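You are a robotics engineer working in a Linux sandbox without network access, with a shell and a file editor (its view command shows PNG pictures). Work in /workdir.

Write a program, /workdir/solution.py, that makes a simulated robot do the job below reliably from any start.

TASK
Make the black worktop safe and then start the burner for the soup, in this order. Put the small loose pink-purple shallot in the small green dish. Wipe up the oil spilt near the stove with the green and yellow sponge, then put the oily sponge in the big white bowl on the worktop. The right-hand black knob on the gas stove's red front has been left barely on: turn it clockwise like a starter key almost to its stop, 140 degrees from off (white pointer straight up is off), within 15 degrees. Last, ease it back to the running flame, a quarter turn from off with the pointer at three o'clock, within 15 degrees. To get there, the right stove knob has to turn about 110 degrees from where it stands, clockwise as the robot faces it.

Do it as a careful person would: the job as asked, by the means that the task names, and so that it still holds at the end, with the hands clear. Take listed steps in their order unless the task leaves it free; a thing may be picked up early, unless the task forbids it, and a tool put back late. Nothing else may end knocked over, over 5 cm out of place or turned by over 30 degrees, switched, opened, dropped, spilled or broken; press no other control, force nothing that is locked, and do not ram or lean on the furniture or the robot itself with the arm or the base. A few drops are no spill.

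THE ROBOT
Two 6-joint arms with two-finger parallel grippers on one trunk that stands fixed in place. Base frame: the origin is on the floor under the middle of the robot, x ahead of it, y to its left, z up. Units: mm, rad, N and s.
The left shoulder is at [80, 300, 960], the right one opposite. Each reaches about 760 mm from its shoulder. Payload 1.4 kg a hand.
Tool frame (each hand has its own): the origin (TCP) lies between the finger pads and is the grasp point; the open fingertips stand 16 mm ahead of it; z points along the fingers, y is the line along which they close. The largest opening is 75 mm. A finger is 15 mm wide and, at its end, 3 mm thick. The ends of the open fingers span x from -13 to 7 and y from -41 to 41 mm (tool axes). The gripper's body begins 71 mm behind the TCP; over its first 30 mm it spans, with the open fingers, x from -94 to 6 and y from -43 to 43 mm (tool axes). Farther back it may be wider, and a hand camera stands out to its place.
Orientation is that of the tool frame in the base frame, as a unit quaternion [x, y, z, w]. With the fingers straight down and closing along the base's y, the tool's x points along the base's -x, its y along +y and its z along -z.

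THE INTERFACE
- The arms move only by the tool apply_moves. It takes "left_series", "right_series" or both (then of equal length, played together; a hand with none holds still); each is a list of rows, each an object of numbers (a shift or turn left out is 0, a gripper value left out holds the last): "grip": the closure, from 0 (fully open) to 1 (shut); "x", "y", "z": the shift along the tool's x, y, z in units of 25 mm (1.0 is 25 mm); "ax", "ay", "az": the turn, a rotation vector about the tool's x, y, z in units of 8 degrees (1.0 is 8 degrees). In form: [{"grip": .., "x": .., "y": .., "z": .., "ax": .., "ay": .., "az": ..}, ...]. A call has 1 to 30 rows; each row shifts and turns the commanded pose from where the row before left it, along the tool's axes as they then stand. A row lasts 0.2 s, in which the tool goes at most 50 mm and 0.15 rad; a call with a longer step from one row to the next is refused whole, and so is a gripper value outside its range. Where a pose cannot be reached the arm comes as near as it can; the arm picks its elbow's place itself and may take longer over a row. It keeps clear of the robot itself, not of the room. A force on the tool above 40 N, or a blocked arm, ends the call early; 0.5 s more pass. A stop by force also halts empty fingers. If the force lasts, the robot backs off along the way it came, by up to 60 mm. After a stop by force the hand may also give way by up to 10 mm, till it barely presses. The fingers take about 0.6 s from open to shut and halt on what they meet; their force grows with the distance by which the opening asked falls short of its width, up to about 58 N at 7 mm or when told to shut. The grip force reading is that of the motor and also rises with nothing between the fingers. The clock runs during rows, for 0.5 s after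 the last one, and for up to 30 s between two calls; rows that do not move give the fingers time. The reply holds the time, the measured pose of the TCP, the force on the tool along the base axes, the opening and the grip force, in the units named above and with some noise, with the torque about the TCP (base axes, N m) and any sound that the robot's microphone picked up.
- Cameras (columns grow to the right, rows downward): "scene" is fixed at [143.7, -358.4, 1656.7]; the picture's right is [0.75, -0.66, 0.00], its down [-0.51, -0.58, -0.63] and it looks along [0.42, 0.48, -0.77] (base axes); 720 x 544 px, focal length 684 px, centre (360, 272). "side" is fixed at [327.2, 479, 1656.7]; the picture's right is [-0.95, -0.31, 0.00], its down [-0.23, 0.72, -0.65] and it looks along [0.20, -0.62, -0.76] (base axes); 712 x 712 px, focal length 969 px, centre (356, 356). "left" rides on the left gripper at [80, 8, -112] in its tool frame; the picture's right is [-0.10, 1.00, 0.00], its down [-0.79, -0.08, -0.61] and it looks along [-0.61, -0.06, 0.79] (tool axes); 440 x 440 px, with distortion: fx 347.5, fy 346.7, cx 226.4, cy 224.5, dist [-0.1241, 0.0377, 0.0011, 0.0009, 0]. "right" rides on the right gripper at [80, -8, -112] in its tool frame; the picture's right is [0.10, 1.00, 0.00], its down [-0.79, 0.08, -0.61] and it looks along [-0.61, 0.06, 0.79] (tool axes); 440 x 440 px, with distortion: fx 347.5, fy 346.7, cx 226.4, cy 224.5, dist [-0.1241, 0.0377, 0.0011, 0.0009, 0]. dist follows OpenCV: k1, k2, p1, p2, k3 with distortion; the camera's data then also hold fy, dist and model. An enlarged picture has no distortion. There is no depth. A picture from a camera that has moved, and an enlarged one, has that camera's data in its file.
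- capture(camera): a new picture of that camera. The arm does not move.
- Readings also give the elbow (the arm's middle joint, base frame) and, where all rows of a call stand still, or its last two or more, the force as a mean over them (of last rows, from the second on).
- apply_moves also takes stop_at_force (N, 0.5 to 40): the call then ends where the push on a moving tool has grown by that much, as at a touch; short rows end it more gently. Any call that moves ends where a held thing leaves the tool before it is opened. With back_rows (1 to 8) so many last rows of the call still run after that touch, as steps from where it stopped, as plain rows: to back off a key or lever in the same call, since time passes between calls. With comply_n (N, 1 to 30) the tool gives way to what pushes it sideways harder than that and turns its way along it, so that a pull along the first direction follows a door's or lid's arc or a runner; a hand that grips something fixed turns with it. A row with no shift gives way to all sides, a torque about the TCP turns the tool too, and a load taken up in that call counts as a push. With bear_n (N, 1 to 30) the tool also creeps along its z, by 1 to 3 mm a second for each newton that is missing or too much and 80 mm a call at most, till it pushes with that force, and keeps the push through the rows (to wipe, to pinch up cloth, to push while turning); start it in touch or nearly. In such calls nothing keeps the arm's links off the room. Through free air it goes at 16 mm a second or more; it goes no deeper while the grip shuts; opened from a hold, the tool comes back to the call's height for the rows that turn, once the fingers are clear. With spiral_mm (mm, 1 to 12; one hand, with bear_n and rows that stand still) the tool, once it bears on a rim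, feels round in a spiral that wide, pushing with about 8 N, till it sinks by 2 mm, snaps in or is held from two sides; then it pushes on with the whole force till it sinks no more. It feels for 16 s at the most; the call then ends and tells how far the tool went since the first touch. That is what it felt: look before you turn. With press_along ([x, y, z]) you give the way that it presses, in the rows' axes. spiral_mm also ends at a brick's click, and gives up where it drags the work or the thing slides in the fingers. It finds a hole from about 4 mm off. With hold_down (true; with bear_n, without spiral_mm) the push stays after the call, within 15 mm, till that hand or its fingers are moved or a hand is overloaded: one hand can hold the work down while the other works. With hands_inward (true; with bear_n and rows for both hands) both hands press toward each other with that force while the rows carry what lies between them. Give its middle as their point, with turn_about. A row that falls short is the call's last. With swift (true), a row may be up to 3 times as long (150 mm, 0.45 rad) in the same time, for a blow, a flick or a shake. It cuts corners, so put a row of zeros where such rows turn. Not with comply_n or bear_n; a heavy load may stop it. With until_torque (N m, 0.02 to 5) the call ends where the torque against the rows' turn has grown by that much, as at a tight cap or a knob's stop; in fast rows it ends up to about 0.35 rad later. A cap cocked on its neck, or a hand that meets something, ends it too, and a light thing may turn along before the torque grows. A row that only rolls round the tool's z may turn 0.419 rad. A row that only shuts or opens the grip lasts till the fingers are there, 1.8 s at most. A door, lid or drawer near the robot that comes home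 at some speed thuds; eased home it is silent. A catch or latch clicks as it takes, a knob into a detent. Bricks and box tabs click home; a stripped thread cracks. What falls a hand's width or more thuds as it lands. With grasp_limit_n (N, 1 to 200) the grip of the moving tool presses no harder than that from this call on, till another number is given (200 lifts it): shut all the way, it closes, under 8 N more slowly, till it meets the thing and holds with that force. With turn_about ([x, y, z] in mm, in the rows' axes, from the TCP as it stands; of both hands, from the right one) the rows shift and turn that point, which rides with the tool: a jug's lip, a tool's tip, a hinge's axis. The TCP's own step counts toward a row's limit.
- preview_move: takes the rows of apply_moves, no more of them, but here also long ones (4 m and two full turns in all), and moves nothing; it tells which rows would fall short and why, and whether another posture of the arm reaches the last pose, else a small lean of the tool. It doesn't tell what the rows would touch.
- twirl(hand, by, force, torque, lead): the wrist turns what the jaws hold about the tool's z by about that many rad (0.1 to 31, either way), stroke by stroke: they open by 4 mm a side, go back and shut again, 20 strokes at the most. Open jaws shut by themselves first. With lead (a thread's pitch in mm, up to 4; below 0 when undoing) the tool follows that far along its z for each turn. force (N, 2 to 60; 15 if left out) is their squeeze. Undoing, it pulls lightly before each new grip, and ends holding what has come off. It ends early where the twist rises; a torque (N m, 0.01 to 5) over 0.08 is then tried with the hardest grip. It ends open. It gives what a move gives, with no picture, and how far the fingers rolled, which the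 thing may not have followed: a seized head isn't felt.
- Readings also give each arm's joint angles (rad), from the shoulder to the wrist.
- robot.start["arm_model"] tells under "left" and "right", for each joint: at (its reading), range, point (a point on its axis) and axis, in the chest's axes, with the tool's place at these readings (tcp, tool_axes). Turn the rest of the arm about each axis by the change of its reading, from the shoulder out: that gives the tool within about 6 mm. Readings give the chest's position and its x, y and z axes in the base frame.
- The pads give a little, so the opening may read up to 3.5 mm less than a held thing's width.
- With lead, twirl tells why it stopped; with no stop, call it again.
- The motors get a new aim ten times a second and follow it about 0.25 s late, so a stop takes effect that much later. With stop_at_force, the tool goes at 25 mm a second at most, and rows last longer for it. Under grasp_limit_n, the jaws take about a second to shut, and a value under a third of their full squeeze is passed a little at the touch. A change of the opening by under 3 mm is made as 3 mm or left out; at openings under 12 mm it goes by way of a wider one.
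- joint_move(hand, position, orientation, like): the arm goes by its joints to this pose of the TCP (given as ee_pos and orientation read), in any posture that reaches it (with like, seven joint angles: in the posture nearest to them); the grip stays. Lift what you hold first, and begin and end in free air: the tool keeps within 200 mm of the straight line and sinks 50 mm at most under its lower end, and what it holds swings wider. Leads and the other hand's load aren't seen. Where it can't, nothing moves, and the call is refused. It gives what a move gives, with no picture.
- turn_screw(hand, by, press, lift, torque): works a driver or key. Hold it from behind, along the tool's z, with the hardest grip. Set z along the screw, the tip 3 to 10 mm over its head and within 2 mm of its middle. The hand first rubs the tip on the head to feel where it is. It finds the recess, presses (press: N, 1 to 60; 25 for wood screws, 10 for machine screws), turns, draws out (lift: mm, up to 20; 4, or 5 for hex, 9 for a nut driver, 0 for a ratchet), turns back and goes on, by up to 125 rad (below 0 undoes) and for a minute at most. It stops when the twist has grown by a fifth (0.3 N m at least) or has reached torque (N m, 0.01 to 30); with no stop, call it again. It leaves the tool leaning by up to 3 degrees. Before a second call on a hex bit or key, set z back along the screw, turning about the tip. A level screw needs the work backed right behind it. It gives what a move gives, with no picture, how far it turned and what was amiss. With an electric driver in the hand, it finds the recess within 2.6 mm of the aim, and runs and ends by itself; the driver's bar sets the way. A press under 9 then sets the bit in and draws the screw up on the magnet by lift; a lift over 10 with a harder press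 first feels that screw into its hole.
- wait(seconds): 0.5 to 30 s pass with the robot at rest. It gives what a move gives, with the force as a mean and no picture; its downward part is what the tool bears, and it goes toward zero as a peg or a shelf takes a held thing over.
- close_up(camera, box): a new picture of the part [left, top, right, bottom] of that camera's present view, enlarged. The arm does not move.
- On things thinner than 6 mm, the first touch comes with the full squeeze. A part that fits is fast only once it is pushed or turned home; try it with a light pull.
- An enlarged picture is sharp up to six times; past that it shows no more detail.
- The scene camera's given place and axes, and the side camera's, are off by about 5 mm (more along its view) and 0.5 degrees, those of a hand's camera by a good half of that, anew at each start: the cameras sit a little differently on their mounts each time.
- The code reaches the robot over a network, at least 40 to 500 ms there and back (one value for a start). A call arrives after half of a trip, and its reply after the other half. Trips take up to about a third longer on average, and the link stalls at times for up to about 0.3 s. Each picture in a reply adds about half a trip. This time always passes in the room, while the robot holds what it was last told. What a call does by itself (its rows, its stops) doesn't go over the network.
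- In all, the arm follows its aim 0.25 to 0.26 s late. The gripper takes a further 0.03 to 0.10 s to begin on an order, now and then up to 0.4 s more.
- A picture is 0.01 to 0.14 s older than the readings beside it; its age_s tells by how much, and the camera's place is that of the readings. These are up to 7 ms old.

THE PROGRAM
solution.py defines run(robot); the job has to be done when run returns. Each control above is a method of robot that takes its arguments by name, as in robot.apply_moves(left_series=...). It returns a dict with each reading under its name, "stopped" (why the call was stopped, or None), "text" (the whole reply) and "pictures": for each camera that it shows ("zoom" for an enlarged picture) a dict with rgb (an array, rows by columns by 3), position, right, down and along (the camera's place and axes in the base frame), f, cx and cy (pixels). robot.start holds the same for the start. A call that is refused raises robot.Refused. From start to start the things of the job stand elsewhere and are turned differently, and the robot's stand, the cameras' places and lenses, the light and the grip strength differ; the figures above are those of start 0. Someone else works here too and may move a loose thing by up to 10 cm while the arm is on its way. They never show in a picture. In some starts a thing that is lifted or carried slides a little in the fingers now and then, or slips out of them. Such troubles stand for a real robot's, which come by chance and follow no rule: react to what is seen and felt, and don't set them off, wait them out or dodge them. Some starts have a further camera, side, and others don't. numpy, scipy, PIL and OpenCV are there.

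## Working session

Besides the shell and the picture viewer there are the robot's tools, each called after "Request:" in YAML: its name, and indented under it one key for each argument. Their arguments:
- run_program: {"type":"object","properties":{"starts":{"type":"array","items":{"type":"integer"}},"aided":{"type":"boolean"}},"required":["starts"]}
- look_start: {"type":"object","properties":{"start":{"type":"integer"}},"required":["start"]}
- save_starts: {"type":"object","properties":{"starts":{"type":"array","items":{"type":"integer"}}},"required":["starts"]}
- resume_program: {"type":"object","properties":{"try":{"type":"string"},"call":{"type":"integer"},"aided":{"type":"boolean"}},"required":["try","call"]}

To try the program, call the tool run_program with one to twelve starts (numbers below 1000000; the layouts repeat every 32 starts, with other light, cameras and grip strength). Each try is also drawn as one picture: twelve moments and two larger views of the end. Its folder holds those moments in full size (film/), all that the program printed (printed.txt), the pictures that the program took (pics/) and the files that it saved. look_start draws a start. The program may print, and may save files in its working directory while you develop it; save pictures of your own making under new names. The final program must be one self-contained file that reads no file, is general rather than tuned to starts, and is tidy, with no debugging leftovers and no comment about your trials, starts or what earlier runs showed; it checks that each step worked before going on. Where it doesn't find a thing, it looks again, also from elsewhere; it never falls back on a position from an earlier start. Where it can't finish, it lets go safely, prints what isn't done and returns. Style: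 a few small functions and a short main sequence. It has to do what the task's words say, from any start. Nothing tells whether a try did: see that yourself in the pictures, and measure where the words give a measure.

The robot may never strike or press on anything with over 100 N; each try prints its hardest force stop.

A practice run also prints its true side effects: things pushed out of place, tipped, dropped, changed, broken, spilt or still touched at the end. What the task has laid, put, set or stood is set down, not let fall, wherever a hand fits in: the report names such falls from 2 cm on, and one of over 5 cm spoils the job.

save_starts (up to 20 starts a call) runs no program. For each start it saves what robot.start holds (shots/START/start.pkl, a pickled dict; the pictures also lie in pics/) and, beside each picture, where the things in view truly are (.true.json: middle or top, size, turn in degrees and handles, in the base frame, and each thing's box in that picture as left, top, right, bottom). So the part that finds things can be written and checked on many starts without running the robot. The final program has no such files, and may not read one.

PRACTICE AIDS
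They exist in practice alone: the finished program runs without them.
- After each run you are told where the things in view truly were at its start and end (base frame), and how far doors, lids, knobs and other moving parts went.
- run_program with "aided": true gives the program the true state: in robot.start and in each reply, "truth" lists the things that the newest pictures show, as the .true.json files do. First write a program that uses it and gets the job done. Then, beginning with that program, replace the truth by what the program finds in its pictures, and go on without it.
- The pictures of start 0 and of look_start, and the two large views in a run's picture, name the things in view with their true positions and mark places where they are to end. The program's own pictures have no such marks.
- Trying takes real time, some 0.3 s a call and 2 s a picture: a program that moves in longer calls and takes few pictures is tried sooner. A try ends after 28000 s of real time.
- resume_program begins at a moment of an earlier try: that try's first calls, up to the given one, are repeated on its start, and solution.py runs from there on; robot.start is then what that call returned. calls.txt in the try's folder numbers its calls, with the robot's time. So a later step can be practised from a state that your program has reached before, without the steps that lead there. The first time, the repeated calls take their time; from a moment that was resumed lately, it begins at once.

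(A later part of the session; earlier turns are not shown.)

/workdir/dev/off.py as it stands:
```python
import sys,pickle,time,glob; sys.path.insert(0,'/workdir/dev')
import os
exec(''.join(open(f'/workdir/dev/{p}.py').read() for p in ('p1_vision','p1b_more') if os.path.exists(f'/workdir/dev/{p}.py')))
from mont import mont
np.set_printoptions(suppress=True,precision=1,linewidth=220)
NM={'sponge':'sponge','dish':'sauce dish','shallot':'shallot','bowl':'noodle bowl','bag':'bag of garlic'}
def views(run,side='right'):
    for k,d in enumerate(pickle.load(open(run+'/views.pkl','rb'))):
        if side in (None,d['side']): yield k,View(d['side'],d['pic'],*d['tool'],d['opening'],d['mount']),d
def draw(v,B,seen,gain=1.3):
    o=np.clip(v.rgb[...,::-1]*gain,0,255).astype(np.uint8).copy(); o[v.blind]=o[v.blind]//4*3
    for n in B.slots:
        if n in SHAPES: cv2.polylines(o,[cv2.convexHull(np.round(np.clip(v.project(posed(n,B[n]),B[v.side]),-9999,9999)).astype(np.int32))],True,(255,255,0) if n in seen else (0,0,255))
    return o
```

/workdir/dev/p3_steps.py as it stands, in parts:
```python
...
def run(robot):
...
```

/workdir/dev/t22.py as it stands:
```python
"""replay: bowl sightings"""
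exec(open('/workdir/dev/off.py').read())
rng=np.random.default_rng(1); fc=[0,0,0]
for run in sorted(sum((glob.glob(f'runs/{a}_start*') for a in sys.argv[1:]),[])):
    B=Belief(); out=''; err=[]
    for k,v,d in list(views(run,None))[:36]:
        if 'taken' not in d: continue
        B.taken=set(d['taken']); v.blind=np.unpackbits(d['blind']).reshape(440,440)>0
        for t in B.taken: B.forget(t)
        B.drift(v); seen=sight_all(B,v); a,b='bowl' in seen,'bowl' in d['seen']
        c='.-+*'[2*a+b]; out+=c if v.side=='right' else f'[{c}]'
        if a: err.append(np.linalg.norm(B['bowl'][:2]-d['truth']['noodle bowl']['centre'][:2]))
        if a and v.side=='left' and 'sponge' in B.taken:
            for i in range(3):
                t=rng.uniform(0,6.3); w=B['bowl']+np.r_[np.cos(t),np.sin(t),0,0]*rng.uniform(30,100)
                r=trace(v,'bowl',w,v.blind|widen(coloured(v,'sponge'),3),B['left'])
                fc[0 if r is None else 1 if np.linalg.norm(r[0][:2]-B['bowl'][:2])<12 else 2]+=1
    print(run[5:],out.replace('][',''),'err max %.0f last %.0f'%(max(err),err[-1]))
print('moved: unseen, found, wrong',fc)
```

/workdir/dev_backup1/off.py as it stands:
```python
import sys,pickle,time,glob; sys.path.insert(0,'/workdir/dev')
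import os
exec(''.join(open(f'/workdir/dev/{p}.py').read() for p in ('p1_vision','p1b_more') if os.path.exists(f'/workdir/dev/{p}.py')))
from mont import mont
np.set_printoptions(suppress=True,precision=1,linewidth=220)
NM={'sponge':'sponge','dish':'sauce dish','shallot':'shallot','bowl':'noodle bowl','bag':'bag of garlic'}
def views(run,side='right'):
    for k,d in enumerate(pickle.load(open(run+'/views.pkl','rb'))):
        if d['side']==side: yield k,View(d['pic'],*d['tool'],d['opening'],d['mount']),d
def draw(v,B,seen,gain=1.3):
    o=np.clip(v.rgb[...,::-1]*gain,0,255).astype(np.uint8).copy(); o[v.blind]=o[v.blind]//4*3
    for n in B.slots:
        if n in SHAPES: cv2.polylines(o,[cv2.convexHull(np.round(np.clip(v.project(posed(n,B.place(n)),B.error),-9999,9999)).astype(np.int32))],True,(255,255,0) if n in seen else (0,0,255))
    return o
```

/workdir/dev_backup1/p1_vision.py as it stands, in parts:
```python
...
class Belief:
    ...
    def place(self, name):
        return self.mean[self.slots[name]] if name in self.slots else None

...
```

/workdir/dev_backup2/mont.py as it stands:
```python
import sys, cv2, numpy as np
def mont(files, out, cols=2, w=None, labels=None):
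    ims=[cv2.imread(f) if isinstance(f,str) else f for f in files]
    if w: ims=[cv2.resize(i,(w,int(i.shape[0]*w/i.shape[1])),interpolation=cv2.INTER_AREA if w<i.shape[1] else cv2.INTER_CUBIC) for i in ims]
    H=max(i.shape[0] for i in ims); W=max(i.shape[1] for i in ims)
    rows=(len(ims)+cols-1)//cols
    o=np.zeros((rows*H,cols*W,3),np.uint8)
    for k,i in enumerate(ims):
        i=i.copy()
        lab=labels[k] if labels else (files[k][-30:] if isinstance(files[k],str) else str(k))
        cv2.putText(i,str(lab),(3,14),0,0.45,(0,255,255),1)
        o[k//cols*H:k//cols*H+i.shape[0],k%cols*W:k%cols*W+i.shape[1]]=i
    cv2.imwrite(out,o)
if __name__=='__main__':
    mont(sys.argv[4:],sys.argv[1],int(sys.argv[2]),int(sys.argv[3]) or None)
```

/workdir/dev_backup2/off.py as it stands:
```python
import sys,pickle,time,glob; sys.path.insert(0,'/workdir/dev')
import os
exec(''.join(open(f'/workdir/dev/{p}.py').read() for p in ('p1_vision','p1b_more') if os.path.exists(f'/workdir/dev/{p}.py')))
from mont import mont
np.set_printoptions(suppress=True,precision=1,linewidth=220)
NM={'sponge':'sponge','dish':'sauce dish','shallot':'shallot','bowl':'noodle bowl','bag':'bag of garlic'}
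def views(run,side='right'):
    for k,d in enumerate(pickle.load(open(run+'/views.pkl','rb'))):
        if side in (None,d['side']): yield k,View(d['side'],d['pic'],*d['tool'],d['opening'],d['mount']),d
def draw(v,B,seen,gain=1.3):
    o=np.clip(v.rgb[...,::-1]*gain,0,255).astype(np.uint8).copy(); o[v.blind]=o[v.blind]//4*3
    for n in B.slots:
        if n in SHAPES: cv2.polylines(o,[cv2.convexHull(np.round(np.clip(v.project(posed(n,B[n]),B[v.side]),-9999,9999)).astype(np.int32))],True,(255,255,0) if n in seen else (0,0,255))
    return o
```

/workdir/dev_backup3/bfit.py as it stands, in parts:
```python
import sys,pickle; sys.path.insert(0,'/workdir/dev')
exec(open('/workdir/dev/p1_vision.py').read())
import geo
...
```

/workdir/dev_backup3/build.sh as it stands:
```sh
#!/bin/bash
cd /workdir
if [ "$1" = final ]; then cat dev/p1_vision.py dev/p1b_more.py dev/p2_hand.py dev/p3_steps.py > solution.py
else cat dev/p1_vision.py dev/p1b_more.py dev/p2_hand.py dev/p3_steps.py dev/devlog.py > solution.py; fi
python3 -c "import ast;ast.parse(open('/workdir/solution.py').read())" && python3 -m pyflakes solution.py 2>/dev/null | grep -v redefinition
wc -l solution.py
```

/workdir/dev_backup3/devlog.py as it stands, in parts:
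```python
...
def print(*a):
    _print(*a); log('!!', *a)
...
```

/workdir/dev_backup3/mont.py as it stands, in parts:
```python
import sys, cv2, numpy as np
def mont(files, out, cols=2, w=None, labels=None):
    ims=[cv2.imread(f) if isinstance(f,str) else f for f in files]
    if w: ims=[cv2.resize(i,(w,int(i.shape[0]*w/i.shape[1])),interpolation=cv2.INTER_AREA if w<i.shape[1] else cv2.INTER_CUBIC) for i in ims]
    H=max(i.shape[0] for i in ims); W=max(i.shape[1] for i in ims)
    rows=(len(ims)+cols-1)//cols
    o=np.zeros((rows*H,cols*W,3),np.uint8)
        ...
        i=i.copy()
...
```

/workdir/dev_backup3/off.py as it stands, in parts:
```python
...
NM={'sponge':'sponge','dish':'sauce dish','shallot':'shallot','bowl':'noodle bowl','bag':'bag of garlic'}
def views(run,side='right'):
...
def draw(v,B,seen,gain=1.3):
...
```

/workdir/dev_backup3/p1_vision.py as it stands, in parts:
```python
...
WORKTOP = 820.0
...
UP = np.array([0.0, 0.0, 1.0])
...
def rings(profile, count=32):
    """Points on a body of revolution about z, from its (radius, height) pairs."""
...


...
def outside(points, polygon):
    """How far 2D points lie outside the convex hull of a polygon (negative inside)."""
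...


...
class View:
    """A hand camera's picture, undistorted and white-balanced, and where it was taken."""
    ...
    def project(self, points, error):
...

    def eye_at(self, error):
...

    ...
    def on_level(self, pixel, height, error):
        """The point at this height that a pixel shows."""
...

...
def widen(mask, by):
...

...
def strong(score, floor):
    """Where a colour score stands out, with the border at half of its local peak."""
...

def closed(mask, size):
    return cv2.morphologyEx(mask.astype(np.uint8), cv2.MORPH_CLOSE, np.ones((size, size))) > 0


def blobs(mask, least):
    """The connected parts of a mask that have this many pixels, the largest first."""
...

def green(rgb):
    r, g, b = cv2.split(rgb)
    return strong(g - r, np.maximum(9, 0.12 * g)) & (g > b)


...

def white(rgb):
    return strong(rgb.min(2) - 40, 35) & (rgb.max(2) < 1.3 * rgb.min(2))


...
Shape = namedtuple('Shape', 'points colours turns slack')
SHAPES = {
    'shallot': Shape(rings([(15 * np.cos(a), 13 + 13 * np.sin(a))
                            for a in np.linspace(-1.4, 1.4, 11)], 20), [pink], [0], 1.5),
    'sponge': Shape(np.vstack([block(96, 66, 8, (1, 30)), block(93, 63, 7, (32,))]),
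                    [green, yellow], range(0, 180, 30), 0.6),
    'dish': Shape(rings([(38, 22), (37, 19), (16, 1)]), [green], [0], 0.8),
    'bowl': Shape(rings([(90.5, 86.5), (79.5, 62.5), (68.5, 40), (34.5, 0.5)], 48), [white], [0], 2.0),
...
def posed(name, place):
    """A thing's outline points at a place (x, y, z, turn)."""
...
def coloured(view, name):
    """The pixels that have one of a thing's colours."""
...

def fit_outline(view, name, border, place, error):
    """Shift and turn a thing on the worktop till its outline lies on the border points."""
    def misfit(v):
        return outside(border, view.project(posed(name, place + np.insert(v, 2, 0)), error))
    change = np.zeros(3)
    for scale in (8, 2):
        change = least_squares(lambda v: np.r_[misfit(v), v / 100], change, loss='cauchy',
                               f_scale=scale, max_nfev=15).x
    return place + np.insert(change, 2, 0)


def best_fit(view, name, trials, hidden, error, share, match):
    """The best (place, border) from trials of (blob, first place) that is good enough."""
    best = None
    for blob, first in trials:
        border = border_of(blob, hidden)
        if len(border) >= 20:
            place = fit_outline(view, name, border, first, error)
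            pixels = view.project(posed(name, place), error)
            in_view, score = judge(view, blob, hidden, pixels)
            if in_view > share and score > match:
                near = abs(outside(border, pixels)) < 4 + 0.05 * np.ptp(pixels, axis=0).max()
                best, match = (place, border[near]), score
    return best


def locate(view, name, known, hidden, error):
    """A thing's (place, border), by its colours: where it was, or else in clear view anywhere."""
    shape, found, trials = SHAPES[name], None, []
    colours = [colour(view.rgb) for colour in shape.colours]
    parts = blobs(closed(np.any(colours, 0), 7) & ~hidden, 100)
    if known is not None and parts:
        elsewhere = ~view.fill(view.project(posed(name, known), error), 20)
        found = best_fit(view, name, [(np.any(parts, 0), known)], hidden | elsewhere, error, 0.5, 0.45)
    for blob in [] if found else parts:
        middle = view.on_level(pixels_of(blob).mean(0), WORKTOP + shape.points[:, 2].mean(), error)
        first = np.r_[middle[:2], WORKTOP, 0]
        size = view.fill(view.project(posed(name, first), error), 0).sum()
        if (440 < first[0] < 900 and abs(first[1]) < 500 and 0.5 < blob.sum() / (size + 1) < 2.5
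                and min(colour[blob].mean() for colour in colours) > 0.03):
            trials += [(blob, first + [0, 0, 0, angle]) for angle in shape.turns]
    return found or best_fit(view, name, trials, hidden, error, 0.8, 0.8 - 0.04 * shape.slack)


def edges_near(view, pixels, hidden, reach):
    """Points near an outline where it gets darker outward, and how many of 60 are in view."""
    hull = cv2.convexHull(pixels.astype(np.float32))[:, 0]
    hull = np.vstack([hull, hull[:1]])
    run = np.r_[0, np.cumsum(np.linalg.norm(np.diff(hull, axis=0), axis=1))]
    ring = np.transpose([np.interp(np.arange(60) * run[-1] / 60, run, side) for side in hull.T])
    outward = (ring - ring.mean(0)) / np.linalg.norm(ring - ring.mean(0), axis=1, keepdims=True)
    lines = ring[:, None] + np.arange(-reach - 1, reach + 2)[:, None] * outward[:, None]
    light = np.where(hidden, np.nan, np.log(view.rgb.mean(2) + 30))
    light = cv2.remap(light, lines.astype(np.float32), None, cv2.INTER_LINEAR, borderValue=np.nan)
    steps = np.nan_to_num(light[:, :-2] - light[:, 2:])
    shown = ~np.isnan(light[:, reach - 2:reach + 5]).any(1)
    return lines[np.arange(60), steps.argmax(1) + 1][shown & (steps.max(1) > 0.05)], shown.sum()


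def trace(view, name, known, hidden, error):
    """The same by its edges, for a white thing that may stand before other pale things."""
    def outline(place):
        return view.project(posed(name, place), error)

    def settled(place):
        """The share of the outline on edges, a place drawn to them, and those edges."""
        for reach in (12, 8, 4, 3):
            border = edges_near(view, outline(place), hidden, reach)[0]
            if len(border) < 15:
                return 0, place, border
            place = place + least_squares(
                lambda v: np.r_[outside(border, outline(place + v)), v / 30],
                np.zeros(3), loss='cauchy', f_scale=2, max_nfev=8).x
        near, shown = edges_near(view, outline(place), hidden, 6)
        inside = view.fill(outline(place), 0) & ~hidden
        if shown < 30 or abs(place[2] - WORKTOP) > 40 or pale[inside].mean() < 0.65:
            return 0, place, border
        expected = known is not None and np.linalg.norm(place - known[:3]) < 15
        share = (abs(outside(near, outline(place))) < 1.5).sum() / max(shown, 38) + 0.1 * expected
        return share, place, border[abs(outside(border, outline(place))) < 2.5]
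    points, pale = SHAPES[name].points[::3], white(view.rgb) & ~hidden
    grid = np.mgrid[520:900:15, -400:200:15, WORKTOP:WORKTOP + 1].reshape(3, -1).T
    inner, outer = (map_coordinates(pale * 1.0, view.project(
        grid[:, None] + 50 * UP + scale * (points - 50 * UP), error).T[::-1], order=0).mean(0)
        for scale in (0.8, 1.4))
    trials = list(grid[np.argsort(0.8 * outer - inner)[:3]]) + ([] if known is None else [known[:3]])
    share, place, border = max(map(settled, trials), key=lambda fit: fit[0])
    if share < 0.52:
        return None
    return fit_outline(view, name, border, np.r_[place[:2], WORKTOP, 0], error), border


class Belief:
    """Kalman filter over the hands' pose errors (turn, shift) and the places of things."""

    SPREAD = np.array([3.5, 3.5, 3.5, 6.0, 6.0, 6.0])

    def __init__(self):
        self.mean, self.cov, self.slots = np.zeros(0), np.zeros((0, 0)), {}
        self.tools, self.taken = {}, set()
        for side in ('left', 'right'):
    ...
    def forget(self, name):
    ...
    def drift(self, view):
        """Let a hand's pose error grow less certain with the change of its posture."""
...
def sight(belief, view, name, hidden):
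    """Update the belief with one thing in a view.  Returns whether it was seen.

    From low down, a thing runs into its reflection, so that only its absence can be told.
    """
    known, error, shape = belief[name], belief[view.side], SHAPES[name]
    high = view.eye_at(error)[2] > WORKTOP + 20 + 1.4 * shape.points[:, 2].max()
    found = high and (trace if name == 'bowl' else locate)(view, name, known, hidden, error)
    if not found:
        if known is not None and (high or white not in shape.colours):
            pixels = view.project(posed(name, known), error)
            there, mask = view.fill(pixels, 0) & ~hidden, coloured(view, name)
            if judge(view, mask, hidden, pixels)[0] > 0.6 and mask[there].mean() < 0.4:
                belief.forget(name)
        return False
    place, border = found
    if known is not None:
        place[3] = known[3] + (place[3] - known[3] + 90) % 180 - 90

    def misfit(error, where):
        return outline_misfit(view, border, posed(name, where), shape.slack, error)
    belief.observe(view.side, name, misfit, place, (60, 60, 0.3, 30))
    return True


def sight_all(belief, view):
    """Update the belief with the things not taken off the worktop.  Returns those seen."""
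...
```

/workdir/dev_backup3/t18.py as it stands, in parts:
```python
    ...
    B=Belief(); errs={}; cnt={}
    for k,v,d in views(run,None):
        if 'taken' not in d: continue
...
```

View /workdir/dev/m1.png

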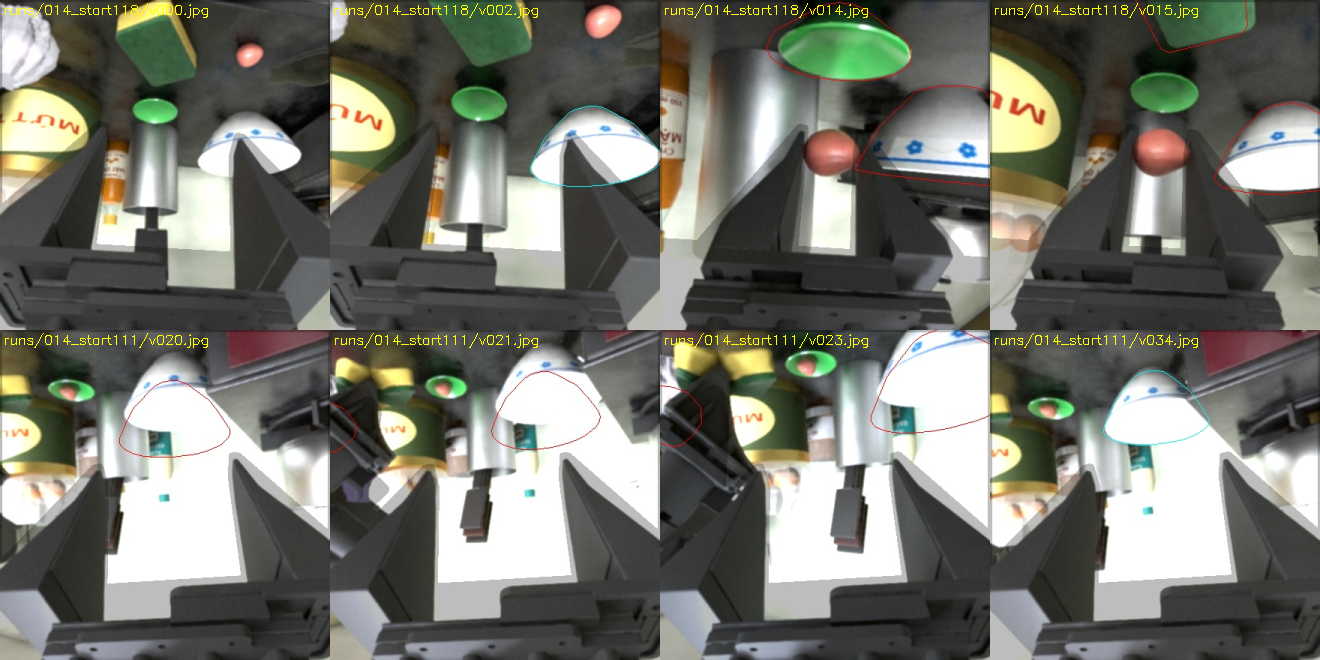

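```bash
cd /workdir; cat > dev/t25.py <<'EOF'
exec(open('/workdir/dev/off.py').read())
_j=judge
def judge(*a):
    r=_j(*a); print('     judge',np.round(r,2).tolist()); return r
ims=[]
V={k:(v,d) for k,v,d in views('runs/014_start118')}
for k in (0,2,14,15):
    v,d=V[k]
    o=np.clip(v.rgb[...,::-1],0,255).astype(np.uint8).copy()
    for f,c in ((green,(255,0,255)),(yellow,(255,0,0)),(pink,(255,255,0))):
        cv2.drawContours(o,cv2.findContours(f(v.rgb).astype(np.uint8),cv2.RETR_LIST,cv2.CHAIN_APPROX_NONE)[0],-1,c,1)
    ims.append(o[:220,60:390])
    for n in ('shallot','sponge','dish') if k==0 else ('dish',):
        print(k,n); r=locate(v,n,d['places'].get(n),v.blind,d['error']); print('  ->',r and r[0])
cv2.imwrite('dev/m1.png',np.hstack(ims))
EOF
rm -f dev/m1.png; python3 dev/t25.py
```

```text
0 shallot
     judge [1.07, 0.62]
  -> None
0 sponge
     judge [1.01, 0.51]
     judge [1.01, 0.51]
     judge [1.01, 0.51]
     judge [1.01, 0.51]
     judge [1.02, 0.17]
     judge [1.01, 0.51]
  -> None
0 dish
     judge [1.02, 0.28]
  -> None
2 dish
     judge [1.01, 0.27]
     judge [1.04, 0.16]
  -> None
14 dish
     judge [1.02, 0.52]
  -> [ 687.8 -251.   820.     0. ]
15 dish
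     judge [1.02, -0.18]
     judge [1.02, 0.16]
  -> None
```

View /workdir/dev/m1.png

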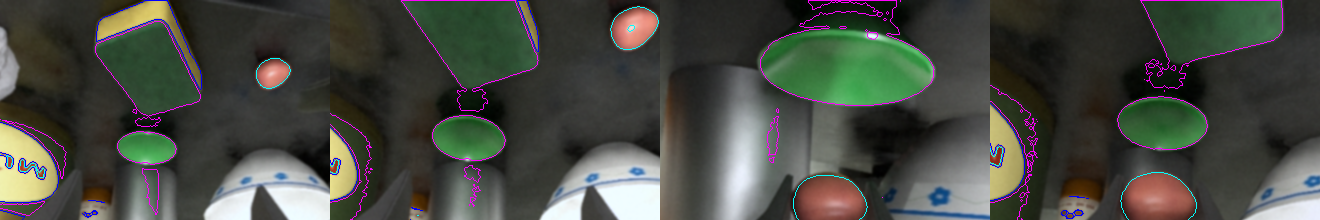

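```bash
cd /workdir; cp dev/p1_vision.py /tmp/p1_old.py; python3 - <<'EOF'
p='dev/p1_vision.py'; s=open(p).read()
def rep(a,b):
    global s
    assert a in s,a
    s=s.replace(a,b)
rep(s[s.index('def green(rgb):'):s.index('def white(rgb):')],'''def green(rgb, share=0.24, most=21):
    r, g, b = cv2.split(rgb)
    score = (g - r) * (g > b)
    return strong(score, np.maximum(above_reflections(score, share, 9, most), 0.12 * g))


def bright_green(rgb):
    return green(rgb, 0.42, 45)


def yellow(rgb):
    r, g, b = cv2.split(rgb)
    score = (np.minimum(r, g) - b) * (r < 1.35 * g) * (g < 1.2 * r)
    return strong(score, np.maximum(above_reflections(score, 0.4, 24, 45), 0.2 * g))


''')
rep('def closed(mask, size):','''def above_reflections(score, share, least, most):
    """A floor for a colour score that leaves out the faint mirror images of things nearby."""
    return np.clip(share * cv2.dilate(score, np.ones((81, 81))), least, most)


def closed(mask, size):''')
rep("Shape(rings([(38, 22), (37, 19), (16, 1)]), [green], [0], 0.8)","Shape(rings([(38, 22), (37.5, 20)]), [bright_green], [0], 0.8)")
rep(s[s.index('def fit_outline('):s.index('def best_fit(')],'''def fit_outline(view, name, border, place, error):
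    """Shift and turn a thing till its outline lies on the border points.

    Its height has some play, since the camera's own pose is not exactly known.
    """
    def moved(v):
        return place + [v[0], v[1], play * np.tanh(v[2] / play), v[3]]

    def misfit(v):
        return np.r_[outside(border, view.project(posed(name, moved(v)), error)), v / 100]
    change, play = np.zeros(4), 0.1 * np.linalg.norm(view.eye_at(error) - place[:3])
    for scale in (8, 2):
        change = least_squares(misfit, change, loss='cauchy', f_scale=scale, max_nfev=15).x
    return moved(change)


''')
rep("hidden, error, 0.8, 0.8 - 0.04 * shape.slack)","hidden, error, 0.6, 0.8 - 0.04 * shape.slack)")
rep("""    if share < 0.52:
        return None
    return fit_outline(view, name, border, np.r_[place[:2], WORKTOP, 0], error), border
""","""    return (np.r_[place, 0], border) if share > 0.52 else None
""")
rep("    place, border = found\n","    place, border = found\n    place[:3] = view.on_level(view.project(place[:3], error), WORKTOP, error)\n")
open(p,'w').write(s)
EOF
cat > dev/t26.py <<'EOF'
"""first-sight benchmark: fresh belief on each high view.  t26.py vision.py"""
import sys,pickle,glob; from multiprocessing import Pool
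exec(open('/workdir/dev/off.py').read()); exec(open(sys.argv[1]).read())
def one(run):
    res=[]; vs=[x for x in views(run,None) if 'taken' in x[2]][:26]
    for k,v,d in vs:
        e=d['after']
        if v.eye_at(e)[2]<960 or not e.any(): continue
        v.blind=np.unpackbits(d['blind']).reshape(440,440)>0
        B=Belief(); B.taken=set(d['taken']); seen=sight_all(B,v)
        for n in ('shallot','sponge','dish','bowl'):
            if n in B.taken: continue
            ref=d['places_after'].get(n); 
            if ref is None: continue
            px=v.project(posed(n,ref),e); share=judge(v,v.blind,v.blind,px)[0]
            off=np.linalg.norm(v.project(posed(n,B[n]),B[v.side]).mean(0)-px.mean(0)) if n in seen else -1
            if share>0.85 or off>25: res.append((n,run[6:8]+'/'+run.split('start')[1]+'/'+str(k),off))
    return res
R=sum(Pool(os.cpu_count()).map(one,sorted(glob.glob('runs/01[1234]_start*'))),[])
for n in ('shallot','sponge','dish','bowl'):
    r=[x for x in R if x[0]==n]; print(n,len(r),'missed',sum(x[2]<0 for x in r),[x[1] for x in r if x[2]<0][:10],'wrong',[x[1] for x in r if x[2]>25])
pickle.dump(R,open('/tmp/bench.pkl','wb'))
EOF
nproc; export OMP_NUM_THREADS=1 OPENBLAS_NUM_THREADS=1; time python3 dev/t26.py /tmp/p1_old.py; time python3 dev/t26.py dev/p1_vision.py
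```

```text
2
shallot 78 missed 6 ['13/61/2', '14/114/2', '14/114/3', '14/118/10', '14/118/11', '14/120/2'] wrong []
sponge 82 missed 26 ['11/30/13', '12/44/12', '12/44/13', '12/44/15', '12/51/2', '12/51/15', '12/51/16', '12/51/17', '12/55/14', '12/55/15'] wrong []
dish 195 missed 164 ['11/0/8', '11/0/12', '11/0/18', '11/0/19', '11/0/20', '11/2/9', '11/2/13', '11/2/20', '11/2/21', '11/2/24'] wrong []
bowl 190 missed 26 ['11/0/17', '11/0/21', '12/41/19', '12/41/20', '12/44/22', '12/45/23', '12/45/24', '12/45/25', '12/46/19', '12/46/20'] wrong []
shallot 78 missed 0 [] wrong []
sponge 83 missed 0 [] wrong ['12/51/18']
dish 191 missed 77 ['11/0/12', '11/0/18', '11/0/19', '11/0/20', '11/2/20', '11/2/21', '11/2/24', '11/3/10', '11/3/20', '11/3/21'] wrong []
bowl 190 missed 20 ['11/0/17', '11/0/21', '12/41/19', '12/41/20', '12/41/23', '12/41/25', '12/45/23', '12/45/24', '12/45/25', '12/46/19'] wrong []
real	1m6.601s
user	2m4.635s
sys	0m1.615s

real	1m9.418s
user	2m10.883s
sys	0m1.509s
```

```bash
cd /workdir; cat > dev/t27.py <<'EOF'
exec(open('/workdir/dev/off.py').read())
R=pickle.load(open('/tmp/bench.pkl','rb')); pick=[x for x in R if x[2]>25]
for n,c in (('dish',11),('bowl',6)):
    m=[x for x in R if x[0]==n and x[2]<0]; pick+=m[::max(1,len(m)//c)][:c]
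ims=[]
for n,tag,_ in pick:
    a,b,k=tag.split('/'); d=pickle.load(open(f'runs/0{a}_start{b}/views.pkl','rb'))[int(k)]; v=View(d['side'],d['pic'],*d['tool'],d['opening'],d['mount'])
    v.blind=np.unpackbits(d['blind']).reshape(440,440)>0
    B=Belief(); B.taken=set(d['taken']); seen=sight_all(B,v); o=draw(v,B,seen,1.0)
    if n=='dish': cv2.drawContours(o,cv2.findContours(bright_green(v.rgb).astype(np.uint8),cv2.RETR_LIST,cv2.CHAIN_APPROX_NONE)[0],-1,(255,0,255),1)
    h=55 if n=='dish' else 110 if n=='bowl' else 220
    c=np.clip(v.project(posed(n,d['places_after'][n]),d['after']).mean(0).astype(int),h,440-h); o=cv2.resize(o[c[1]-h:c[1]+h,c[0]-h:c[0]+h],(200,200))
    cv2.putText(o,tag,(2,194),0,.45,(0,255,255)); ims.append(o)
while len(ims)%6: ims.append(ims[0]*0)
cv2.imwrite('dev/m1.png',np.vstack([np.hstack(ims[i:i+6]) for i in range(0,len(ims),6)]))
EOF
rm -f dev/m1.png; python3 dev/t27.py
```

```text
(no output)
```

View /workdir/dev/m1.png

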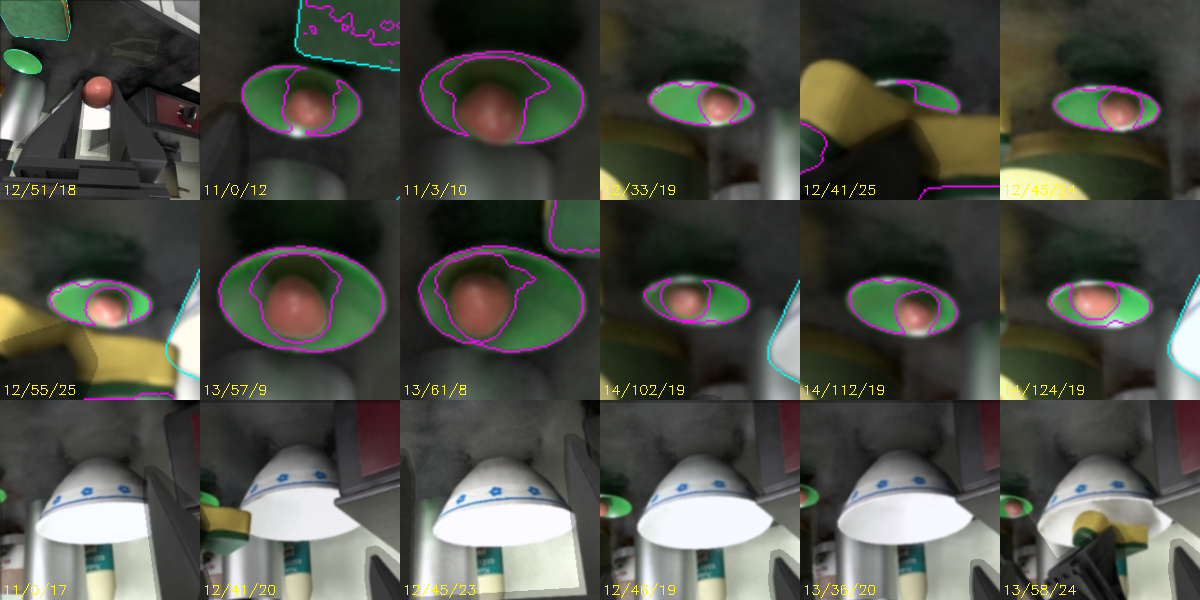

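```bash
cd /workdir; python3 - <<'EOF'
p='dev/p1_vision.py'; s=open(p).read()
def rep(a,b):
    global s
    assert a in s,a
    s=s.replace(a,b)
rep("    parts = blobs(closed(np.any(colours, 0), 7) & ~hidden, 100)\n","    parts = blobs(closed(np.any(colours, 0) & ~hidden, 31 if name == 'dish' else 7) & ~hidden, 100)\n")
rep("np.mgrid[520:900:15, -400:200:15,","np.mgrid[520:900:24, -400:200:20,")
rep("0.8 * outer - inner)[:3]]","0.8 * outer - inner)[:8]]")
open(p,'w').write(s)
EOF
export OMP_NUM_THREADS=1 OPENBLAS_NUM_THREADS=1; time python3 dev/t26.py dev/p1_vision.py;  rm -f dev/m1.png; python3 dev/t27.py
```

```text
shallot 78 missed 0 [] wrong []
sponge 83 missed 0 [] wrong ['12/51/18']
dish 193 missed 73 ['11/0/8', '11/0/18', '11/0/19', '11/0/20', '11/2/20', '11/2/21', '11/2/24', '11/3/1', '11/3/10', '11/3/20'] wrong ['11/3/13', '14/102/11']
bowl 191 missed 19 ['11/0/21', '12/41/19', '12/41/20', '12/41/24', '12/41/25', '12/45/23', '12/45/24', '12/45/25', '12/46/17', '12/46/19'] wrong ['12/41/2']
real	1m47.898s
user	3m23.761s
sys	0m1.530s
```

View /workdir/dev/m1.png

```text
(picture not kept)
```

```bash
cd /workdir; python3 - <<'EOF'
p='dev/p1_vision.py'; s=open(p).read()
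def rep(a,b):
    global s
    assert a in s,a
    s=s.replace(a,b)
rep("closed(np.any(colours, 0) & ~hidden, 31 if name == 'dish' else 7) & ~hidden","closed(np.any(colours, 0) & ~hidden, 7) & ~hidden")
rep("np.mgrid[520:900:24, -400:200:20,","np.mgrid[520:900:15, -400:200:15,")
rep("0.8 * outer - inner)[:8]]","0.8 * outer - inner)[:3]]")
open(p,'w').write(s)
s=open('dev/t26.py').read()
s=s.replace("            if n in B.taken: continue\n","            if n in B.taken or (n=='dish' and 'sponge' in B.taken): continue\n")
open('dev/t26.py','w').write(s)
EOF
cat > dev/t28.py <<'EOF'
exec(open('/workdir/dev/off.py').read())
src=open('dev/p1_vision.py').read(); src=src[src.index('def trace(view'):src.index('class Belief:')]
src=src.replace("    share, place, border = max(","    return [(t,)+settled(t) for t in trials]\n    share, place, border = max(")
exec(src)
for tag in '12/41/19 12/45/23 12/45/24 12/46/19 13/36/21 14/114/19 14/111/20 14/111/21'.split():
    a,b,k=tag.split('/'); d=pickle.load(open(f'runs/0{a}_start{b}/views.pkl','rb'))[int(k)]; v=View(d['side'],d['pic'],*d['tool'],d['opening'],d['mount'])
    h=(np.unpackbits(d['blind']).reshape(440,440)>0)|widen(coloured(v,'sponge'),3)
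    e=np.array([-5.7,-5.3,-.6,-11,7.3,4.2]) if b=='111' else d['after']; ref=d['places_after']['bowl']; z=np.zeros(6)
    px=v.project(posed('bowl',ref),e); k0=np.r_[v.on_level(v.project(ref[:3]+50*UP,e),870,z)[:2],820,0]
    off=lambda p: int(np.linalg.norm(v.project(posed('bowl',p),z).mean(0)-px.mean(0)))
    print(tag,[(off(t),round(float(s),2),off(p)) for t,s,p,_ in trace(v,'bowl',k0,h,z)])
EOF
python3 dev/t28.py
```

```text
12/41/19 [(13, 0.47, 0), (29, 0.18, 18), (20, 0.26, 11), (0, 0.47, 0)]
12/45/23 [(9, 0.4, 1), (10, 0.42, 1), (12, 0.44, 1), (0, 0.42, 1)]
12/45/24 [(9, 0.39, 3), (4, 0.38, 2), (10, 0.36, 3), (0, 0.39, 3)]
12/46/19 [(3, 0.54, 1), (11, 0.54, 1), (95, 0.16, 102), (0, 0.52, 1)]
13/36/21 [(10, 0.52, 0), (14, 0.48, 1), (3, 0.48, 0), (0, 0.48, 1)]
14/114/19 [(7, 0.49, 0), (10, 0.41, 2), (16, 0.36, 6), (0, 0.47, 1)]
14/111/20 [(110, 0.19, 104), (114, 0.21, 104), (3, 0.0, 2), (1, 0.0, 1)]
14/111/21 [(125, 0.25, 114), (120, 0.25, 114), (3, 0.0, 2), (1, 0.0, 2)]
```

```bash
cd /workdir; python3 - <<'EOF'
p='dev/p1_vision.py'; s=open(p).read()
def rep(a,b):
    global s
    assert a in s,a
    s=s.replace(a,b)
rep("""    return lines[np.arange(60), steps.argmax(1) + 1][shown & (steps.max(1) > 0.05)], shown.sum()
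""","""    edged = shown & (steps.max(1) > 0.05) & (steps.sum(1) > 0.08)
    return lines[np.arange(60), steps.argmax(1) + 1][edged], shown.sum()
""")
rep("abs(place[2] - WORKTOP) > 40","abs(place[2] - WORKTOP) > 70")
rep("(abs(outside(near, outline(place))) < 1.5)","(abs(outside(near, outline(place))) < 2.2)")
open(p,'w').write(s)
EOF
python3 dev/t28.py; export OMP_NUM_THREADS=1 OPENBLAS_NUM_THREADS=1; python3 dev/t26.py dev/p1_vision.py
```

```text
12/41/19 [(13, 0.63, 0), (29, 0.38, 18), (20, 0.43, 11), (0, 0.61, 0)]
12/45/23 [(9, 0.71, 1), (10, 0.71, 2), (12, 0.71, 2), (0, 0.71, 1)]
12/45/24 [(9, 0.59, 3), (4, 0.59, 3), (10, 0.61, 2), (0, 0.59, 2)]
12/46/19 [(3, 0.78, 1), (11, 0.73, 0), (95, 0.2, 102), (0, 0.74, 0)]
13/36/21 [(10, 0.69, 0), (14, 0.67, 0), (3, 0.7, 0), (0, 0.7, 0)]
14/114/19 [(7, 0.49, 0), (10, 0.67, 2), (16, 0.63, 2), (0, 0.47, 2)]
14/111/20 [(110, 0.19, 93), (114, 0.21, 103), (3, 0.7, 2), (1, 0.0, 1)]
14/111/21 [(125, 0.31, 114), (120, 0.37, 115), (3, 0.75, 2), (1, 0.75, 2)]
shallot 78 missed 0 [] wrong []
sponge 83 missed 0 [] wrong ['12/51/18']
dish 132 missed 18 ['11/0/12', '11/3/10', '12/33/8', '12/44/8', '12/45/8', '12/45/13', '12/51/23', '12/55/10', '12/55/15', '13/51/10'] wrong []
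bowl 190 missed 2 ['12/44/22', '14/118/23'] wrong []
```

```bash
cd /workdir; export OMP_NUM_THREADS=1 OPENBLAS_NUM_THREADS=1; rm -f dev/m1.png; sed -i 's/    for k,v,d in views(run,None):/    for k,v,d in list(views(run,None))[:32]:/' dev/t18.py; (python3 dev/t22.py 012 013 > /tmp/t22.txt &  python3 dev/t18.py 012 013 014 | cut -c6- | grep -v '^014_start[0-9]* *$'; wait); cat /tmp/t22.txt | tail -17
```

```text
012_start33 shallot n=4 last 4 max 10 | sponge n=4 last 5 max 6 | dish n=7 last 6 max 9 |
012_start40 shallot n=4 last 4 max 14 | sponge n=4 last 5 max 5 | dish n=8 last 6 max 13 |
012_start41 shallot n=5 last 4 max 8 | sponge n=4 last 4 max 6 | dish n=10 last 3 max 7 |
start runs/012_start44 15 sponge
012_start44 shallot n=4 last 2 max 6 | sponge n=7 last 5 max 5 | dish n=12 last 4 max 6 |
start runs/012_start45 15 sponge
012_start45 shallot n=4 last 4 max 8 | sponge n=9 last 5 max 10 | dish n=15 last 5 max 13 |
012_start46 shallot n=4 last 7 max 8 | sponge n=4 last 4 max 7 | dish n=8 last 5 max 9 |
012_start51 shallot n=5 last 11 max 11 | sponge n=11 last 7 max 9 | dish n=23 last 8 max 14 |
start runs/012_start55 17 sponge
012_start55 shallot n=4 last 4 max 9 | sponge n=7 last 6 max 7 | dish n=15 last 6 max 8 |
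013_start36 shallot n=4 last 6 max 10 | sponge n=4 last 6 max 6 | dish n=7 last 6 max 7 |
013_start40 shallot n=4 last 3 max 14 | sponge n=4 last 5 max 5 | dish n=6 last 5 max 14 |
013_start49 shallot n=4 last 5 max 10 | sponge n=4 last 6 max 6 | dish n=8 last 4 max 6 |
013_start51 shallot n=5 last 11 max 11 | sponge n=5 last 7 max 9 | dish n=10 last 9 max 14 |
013_start57 shallot n=4 last 5 max 12 | sponge n=4 last 4 max 6 | dish n=11 last 4 max 9 |
start runs/013_start58 15 sponge
013_start58 shallot n=5 last 5 max 11 | sponge n=7 last 4 max 6 | dish n=15 last 6 max 12 |
013_start59 shallot n=8 last 5 max 7 | sponge n=8 last 5 max 5 | dish n=14 last 3 max 4 |
start runs/013_start61 15 sponge
013_start61 shallot n=4 last 5 max 6 | sponge n=12 last 5 max 8 | dish n=12 last 5 max 8 |

012_start33 .**......**......[****++]* err max 8 last 3
012_start40 .*......***......[************] err max 4 last 4
012_start41 .*.......**.*....[***+++****+]* err max 8 last 8
012_start44 .**.....**+..*......[**+***+]* err max 10 last 10
012_start45 .*+.......*...........[****++]* err max 9 last 5
012_start46 .*......*.*.*....[****+*]* err max 7 last 5
012_start51 .***...*.*.*.*.***.*....*+.*.......* err max 16 last 9
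012_start55 .**...*...***.*..*....[******]* err max 4 last 4
013_start36 ***......*.*.*....[+*****]* err max 8 last 5
013_start40 .**.....***.*....[******]* err max 8 last 8
013_start49 .*......**..*....[******]* err max 5 last 4
013_start51 .***.......*..*....[**.*****]* err max 16 last 8
013_start57 .**......***.*....[++++****]* err max 12 last 12
013_start58 .**.....*.*.*..*....[******]* err max 14 last 3
013_start59 .***.*......***.*....[******]****.**** err max 11 last 8
013_start61 .**.....***.**.*....[******]* err max 5 last 5
moved: unseen, found, wrong [48, 239, 28]
```

```bash
cd /workdir; python3 - <<'EOF'
p='dev/p1_vision.py'; s=open(p).read()
def rep(a,b):
    global s
    assert a in s,a
    s=s.replace(a,b)
rep("        expected = known is not None and np.linalg.norm(place - known[:3]) < 15\n","")
rep(" / max(shown, 38) + 0.1 * expected"," / max(shown, 38)")
rep("if share > 0.52 else","if share > 0.55 else")
open(p,'w').write(s)
EOF
cat > dev/t29.py <<'EOF'
"""size bias: signed place errors after the first views, for some dish and sponge models"""
from multiprocessing import Pool
exec(open('/workdir/dev/off.py').read()); exec(open(sys.argv[1]).read())
def one(a):
    run,r,dz=a
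    if r: SHAPES['dish']=SHAPES['dish']._replace(points=rings([(r,22+dz),(r-.5,20+dz)]))
    B=Belief(); out={}
    for k,v,d in list(views(run,'right'))[:18]:
        if 'taken' not in d or 'sponge' in d['taken']: continue
        B.taken=set(d['taken']); v.blind=np.unpackbits(d['blind']).reshape(440,440)>0
        for t in B.taken: B.forget(t)
        B.drift(v)
        for n in sight_all(B,v):
            if n in NM and NM[n] in d['truth']: out[n]=np.r_[B[n][:2]-d['truth'][NM[n]]['centre'][:2],B['right'][5]]
    return [out.get(n,[np.nan]*3) for n in ('shallot','dish','sponge')]
runs=['runs/'+r for r in '011_start0 011_start2 012_start33 012_start40 012_start41 012_start46 013_start36 013_start49 013_start51 013_start57'.split()]
for r,dz in eval(sys.argv[2]):
    R=np.array(Pool(2).map(one,[(run,r,dz) for run in runs])); print(r,dz,'mean',np.nanmean(R,0).ravel(),'sd',np.nanstd(R,0).ravel())
EOF
export OMP_NUM_THREADS=1 OPENBLAS_NUM_THREADS=1; python3 dev/t29.py /tmp/p1_old.py "[(0,0)]"; python3 dev/t29.py dev/p1_vision.py "[(38,0),(37.3,0),(38.7,0),(38,-1.5),(38,1.5)]"
```

```text
0 0 mean [ 2.   4.3 -1.9  2.5  2.2 -0.5  3.4  2.  -1.5] sd [1.4 2.9 3.7 1.6 1.9 3.6 0.9 2.2 3.6]
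38 0 mean [ 2.8  4.3 -1.7  3.7  2.7 -0.4  4.1  1.9 -1.2] sd [1.4 2.6 3.7 1.  2.3 3.7 0.8 2.2 3.8]
37.3 0 mean [ 2.3  4.5 -1.7  1.2  2.1 -0.3  3.3  2.  -1.2] sd [1.4 2.8 3.7 1.  2.3 3.8 0.9 2.2 3.8]
38.7 0 mean [ 3.2  4.1 -1.7  6.2  3.4 -0.4  4.9  1.8 -1.2] sd [1.4 2.5 3.7 1.1 2.3 3.7 0.8 2.2 3.8]
38 -1.5 mean [ 2.5  4.5 -1.8  4.7  2.7 -0.3  3.6  1.9 -1.1] sd [1.4 2.7 3.7 1.1 2.2 3.7 0.8 2.2 3.8]
38 1.5 mean [ 3.   4.2 -1.6  2.7  2.7 -0.4  4.6  1.9 -1.2] sd [1.4 2.6 3.7 1.  2.3 3.7 0.8 2.2 3.8]
```

```bash
cd /workdir; sed -i 's/rings(\[(38, 22), (37.5, 20)\])/rings([(37.4, 22), (37, 20)])/' dev/p1_vision.py; export OMP_NUM_THREADS=1 OPENBLAS_NUM_THREADS=1; (python3 dev/t22.py 012 013 > /tmp/t22.txt & python3 dev/t26.py dev/p1_vision.py; wait); cut -c1-70 /tmp/t22.txt; dev/build.sh; python3 dev/mock.py 0,3 | grep -v mock:
```

```text
shallot 78 missed 0 [] wrong []
sponge 83 missed 0 [] wrong ['12/51/18']
dish 133 missed 17 ['11/0/12', '11/3/10', '12/33/8', '12/44/8', '12/45/8', '12/45/13', '12/51/23', '12/55/10', '12/55/15', '13/51/10'] wrong []
bowl 190 missed 5 ['12/41/19', '12/41/20', '12/44/22', '13/36/19', '14/118/23'] wrong []
012_start33 .**......**......[****++]* err max 10 last 2
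012_start40 .*......***......[************] err max 3 last 3
012_start41 .*.......**.*....[***+++****+]* err max 7 last 7
012_start44 .**.....**+..*......[**+***+]* err max 10 last 10
012_start45 .*........*...........[****++]* err max 9 last 5
012_start46 .*......*.*.*....[****+*]* err max 7 last 4
012_start51 .***...*.*.*.*.***.*....*+.*.......* err max 16 last 8
012_start55 .**...*...***.*..*....[******]* err max 4 last 4
013_start36 ***......*.*.*....[+*****]* err max 36 last 6
013_start40 .**.....***.*....[******]* err max 8 last 8
013_start49 .*......**..*....[******]* err max 4 last 4
013_start51 .***.......*..*....[**.*****]* err max 15 last 7
013_start57 .**......***.*....[++++****]* err max 12 last 12
013_start58 .**.....*.*.*..*....[******]* err max 13 last 2
013_start59 .***.*......***.*....[******]****.**** err max 10 last 7
013_start61 .**.....***.**.*....[******]* err max 4 last 4
moved: unseen, found, wrong [54, 247, 14]
1258 solution.py
0 calls 72 pics 33 t 120 cpu 8 oil 0 knob 139 92
3 calls 69 pics 33 t 116 cpu 7 oil 0 knob 139 89
```

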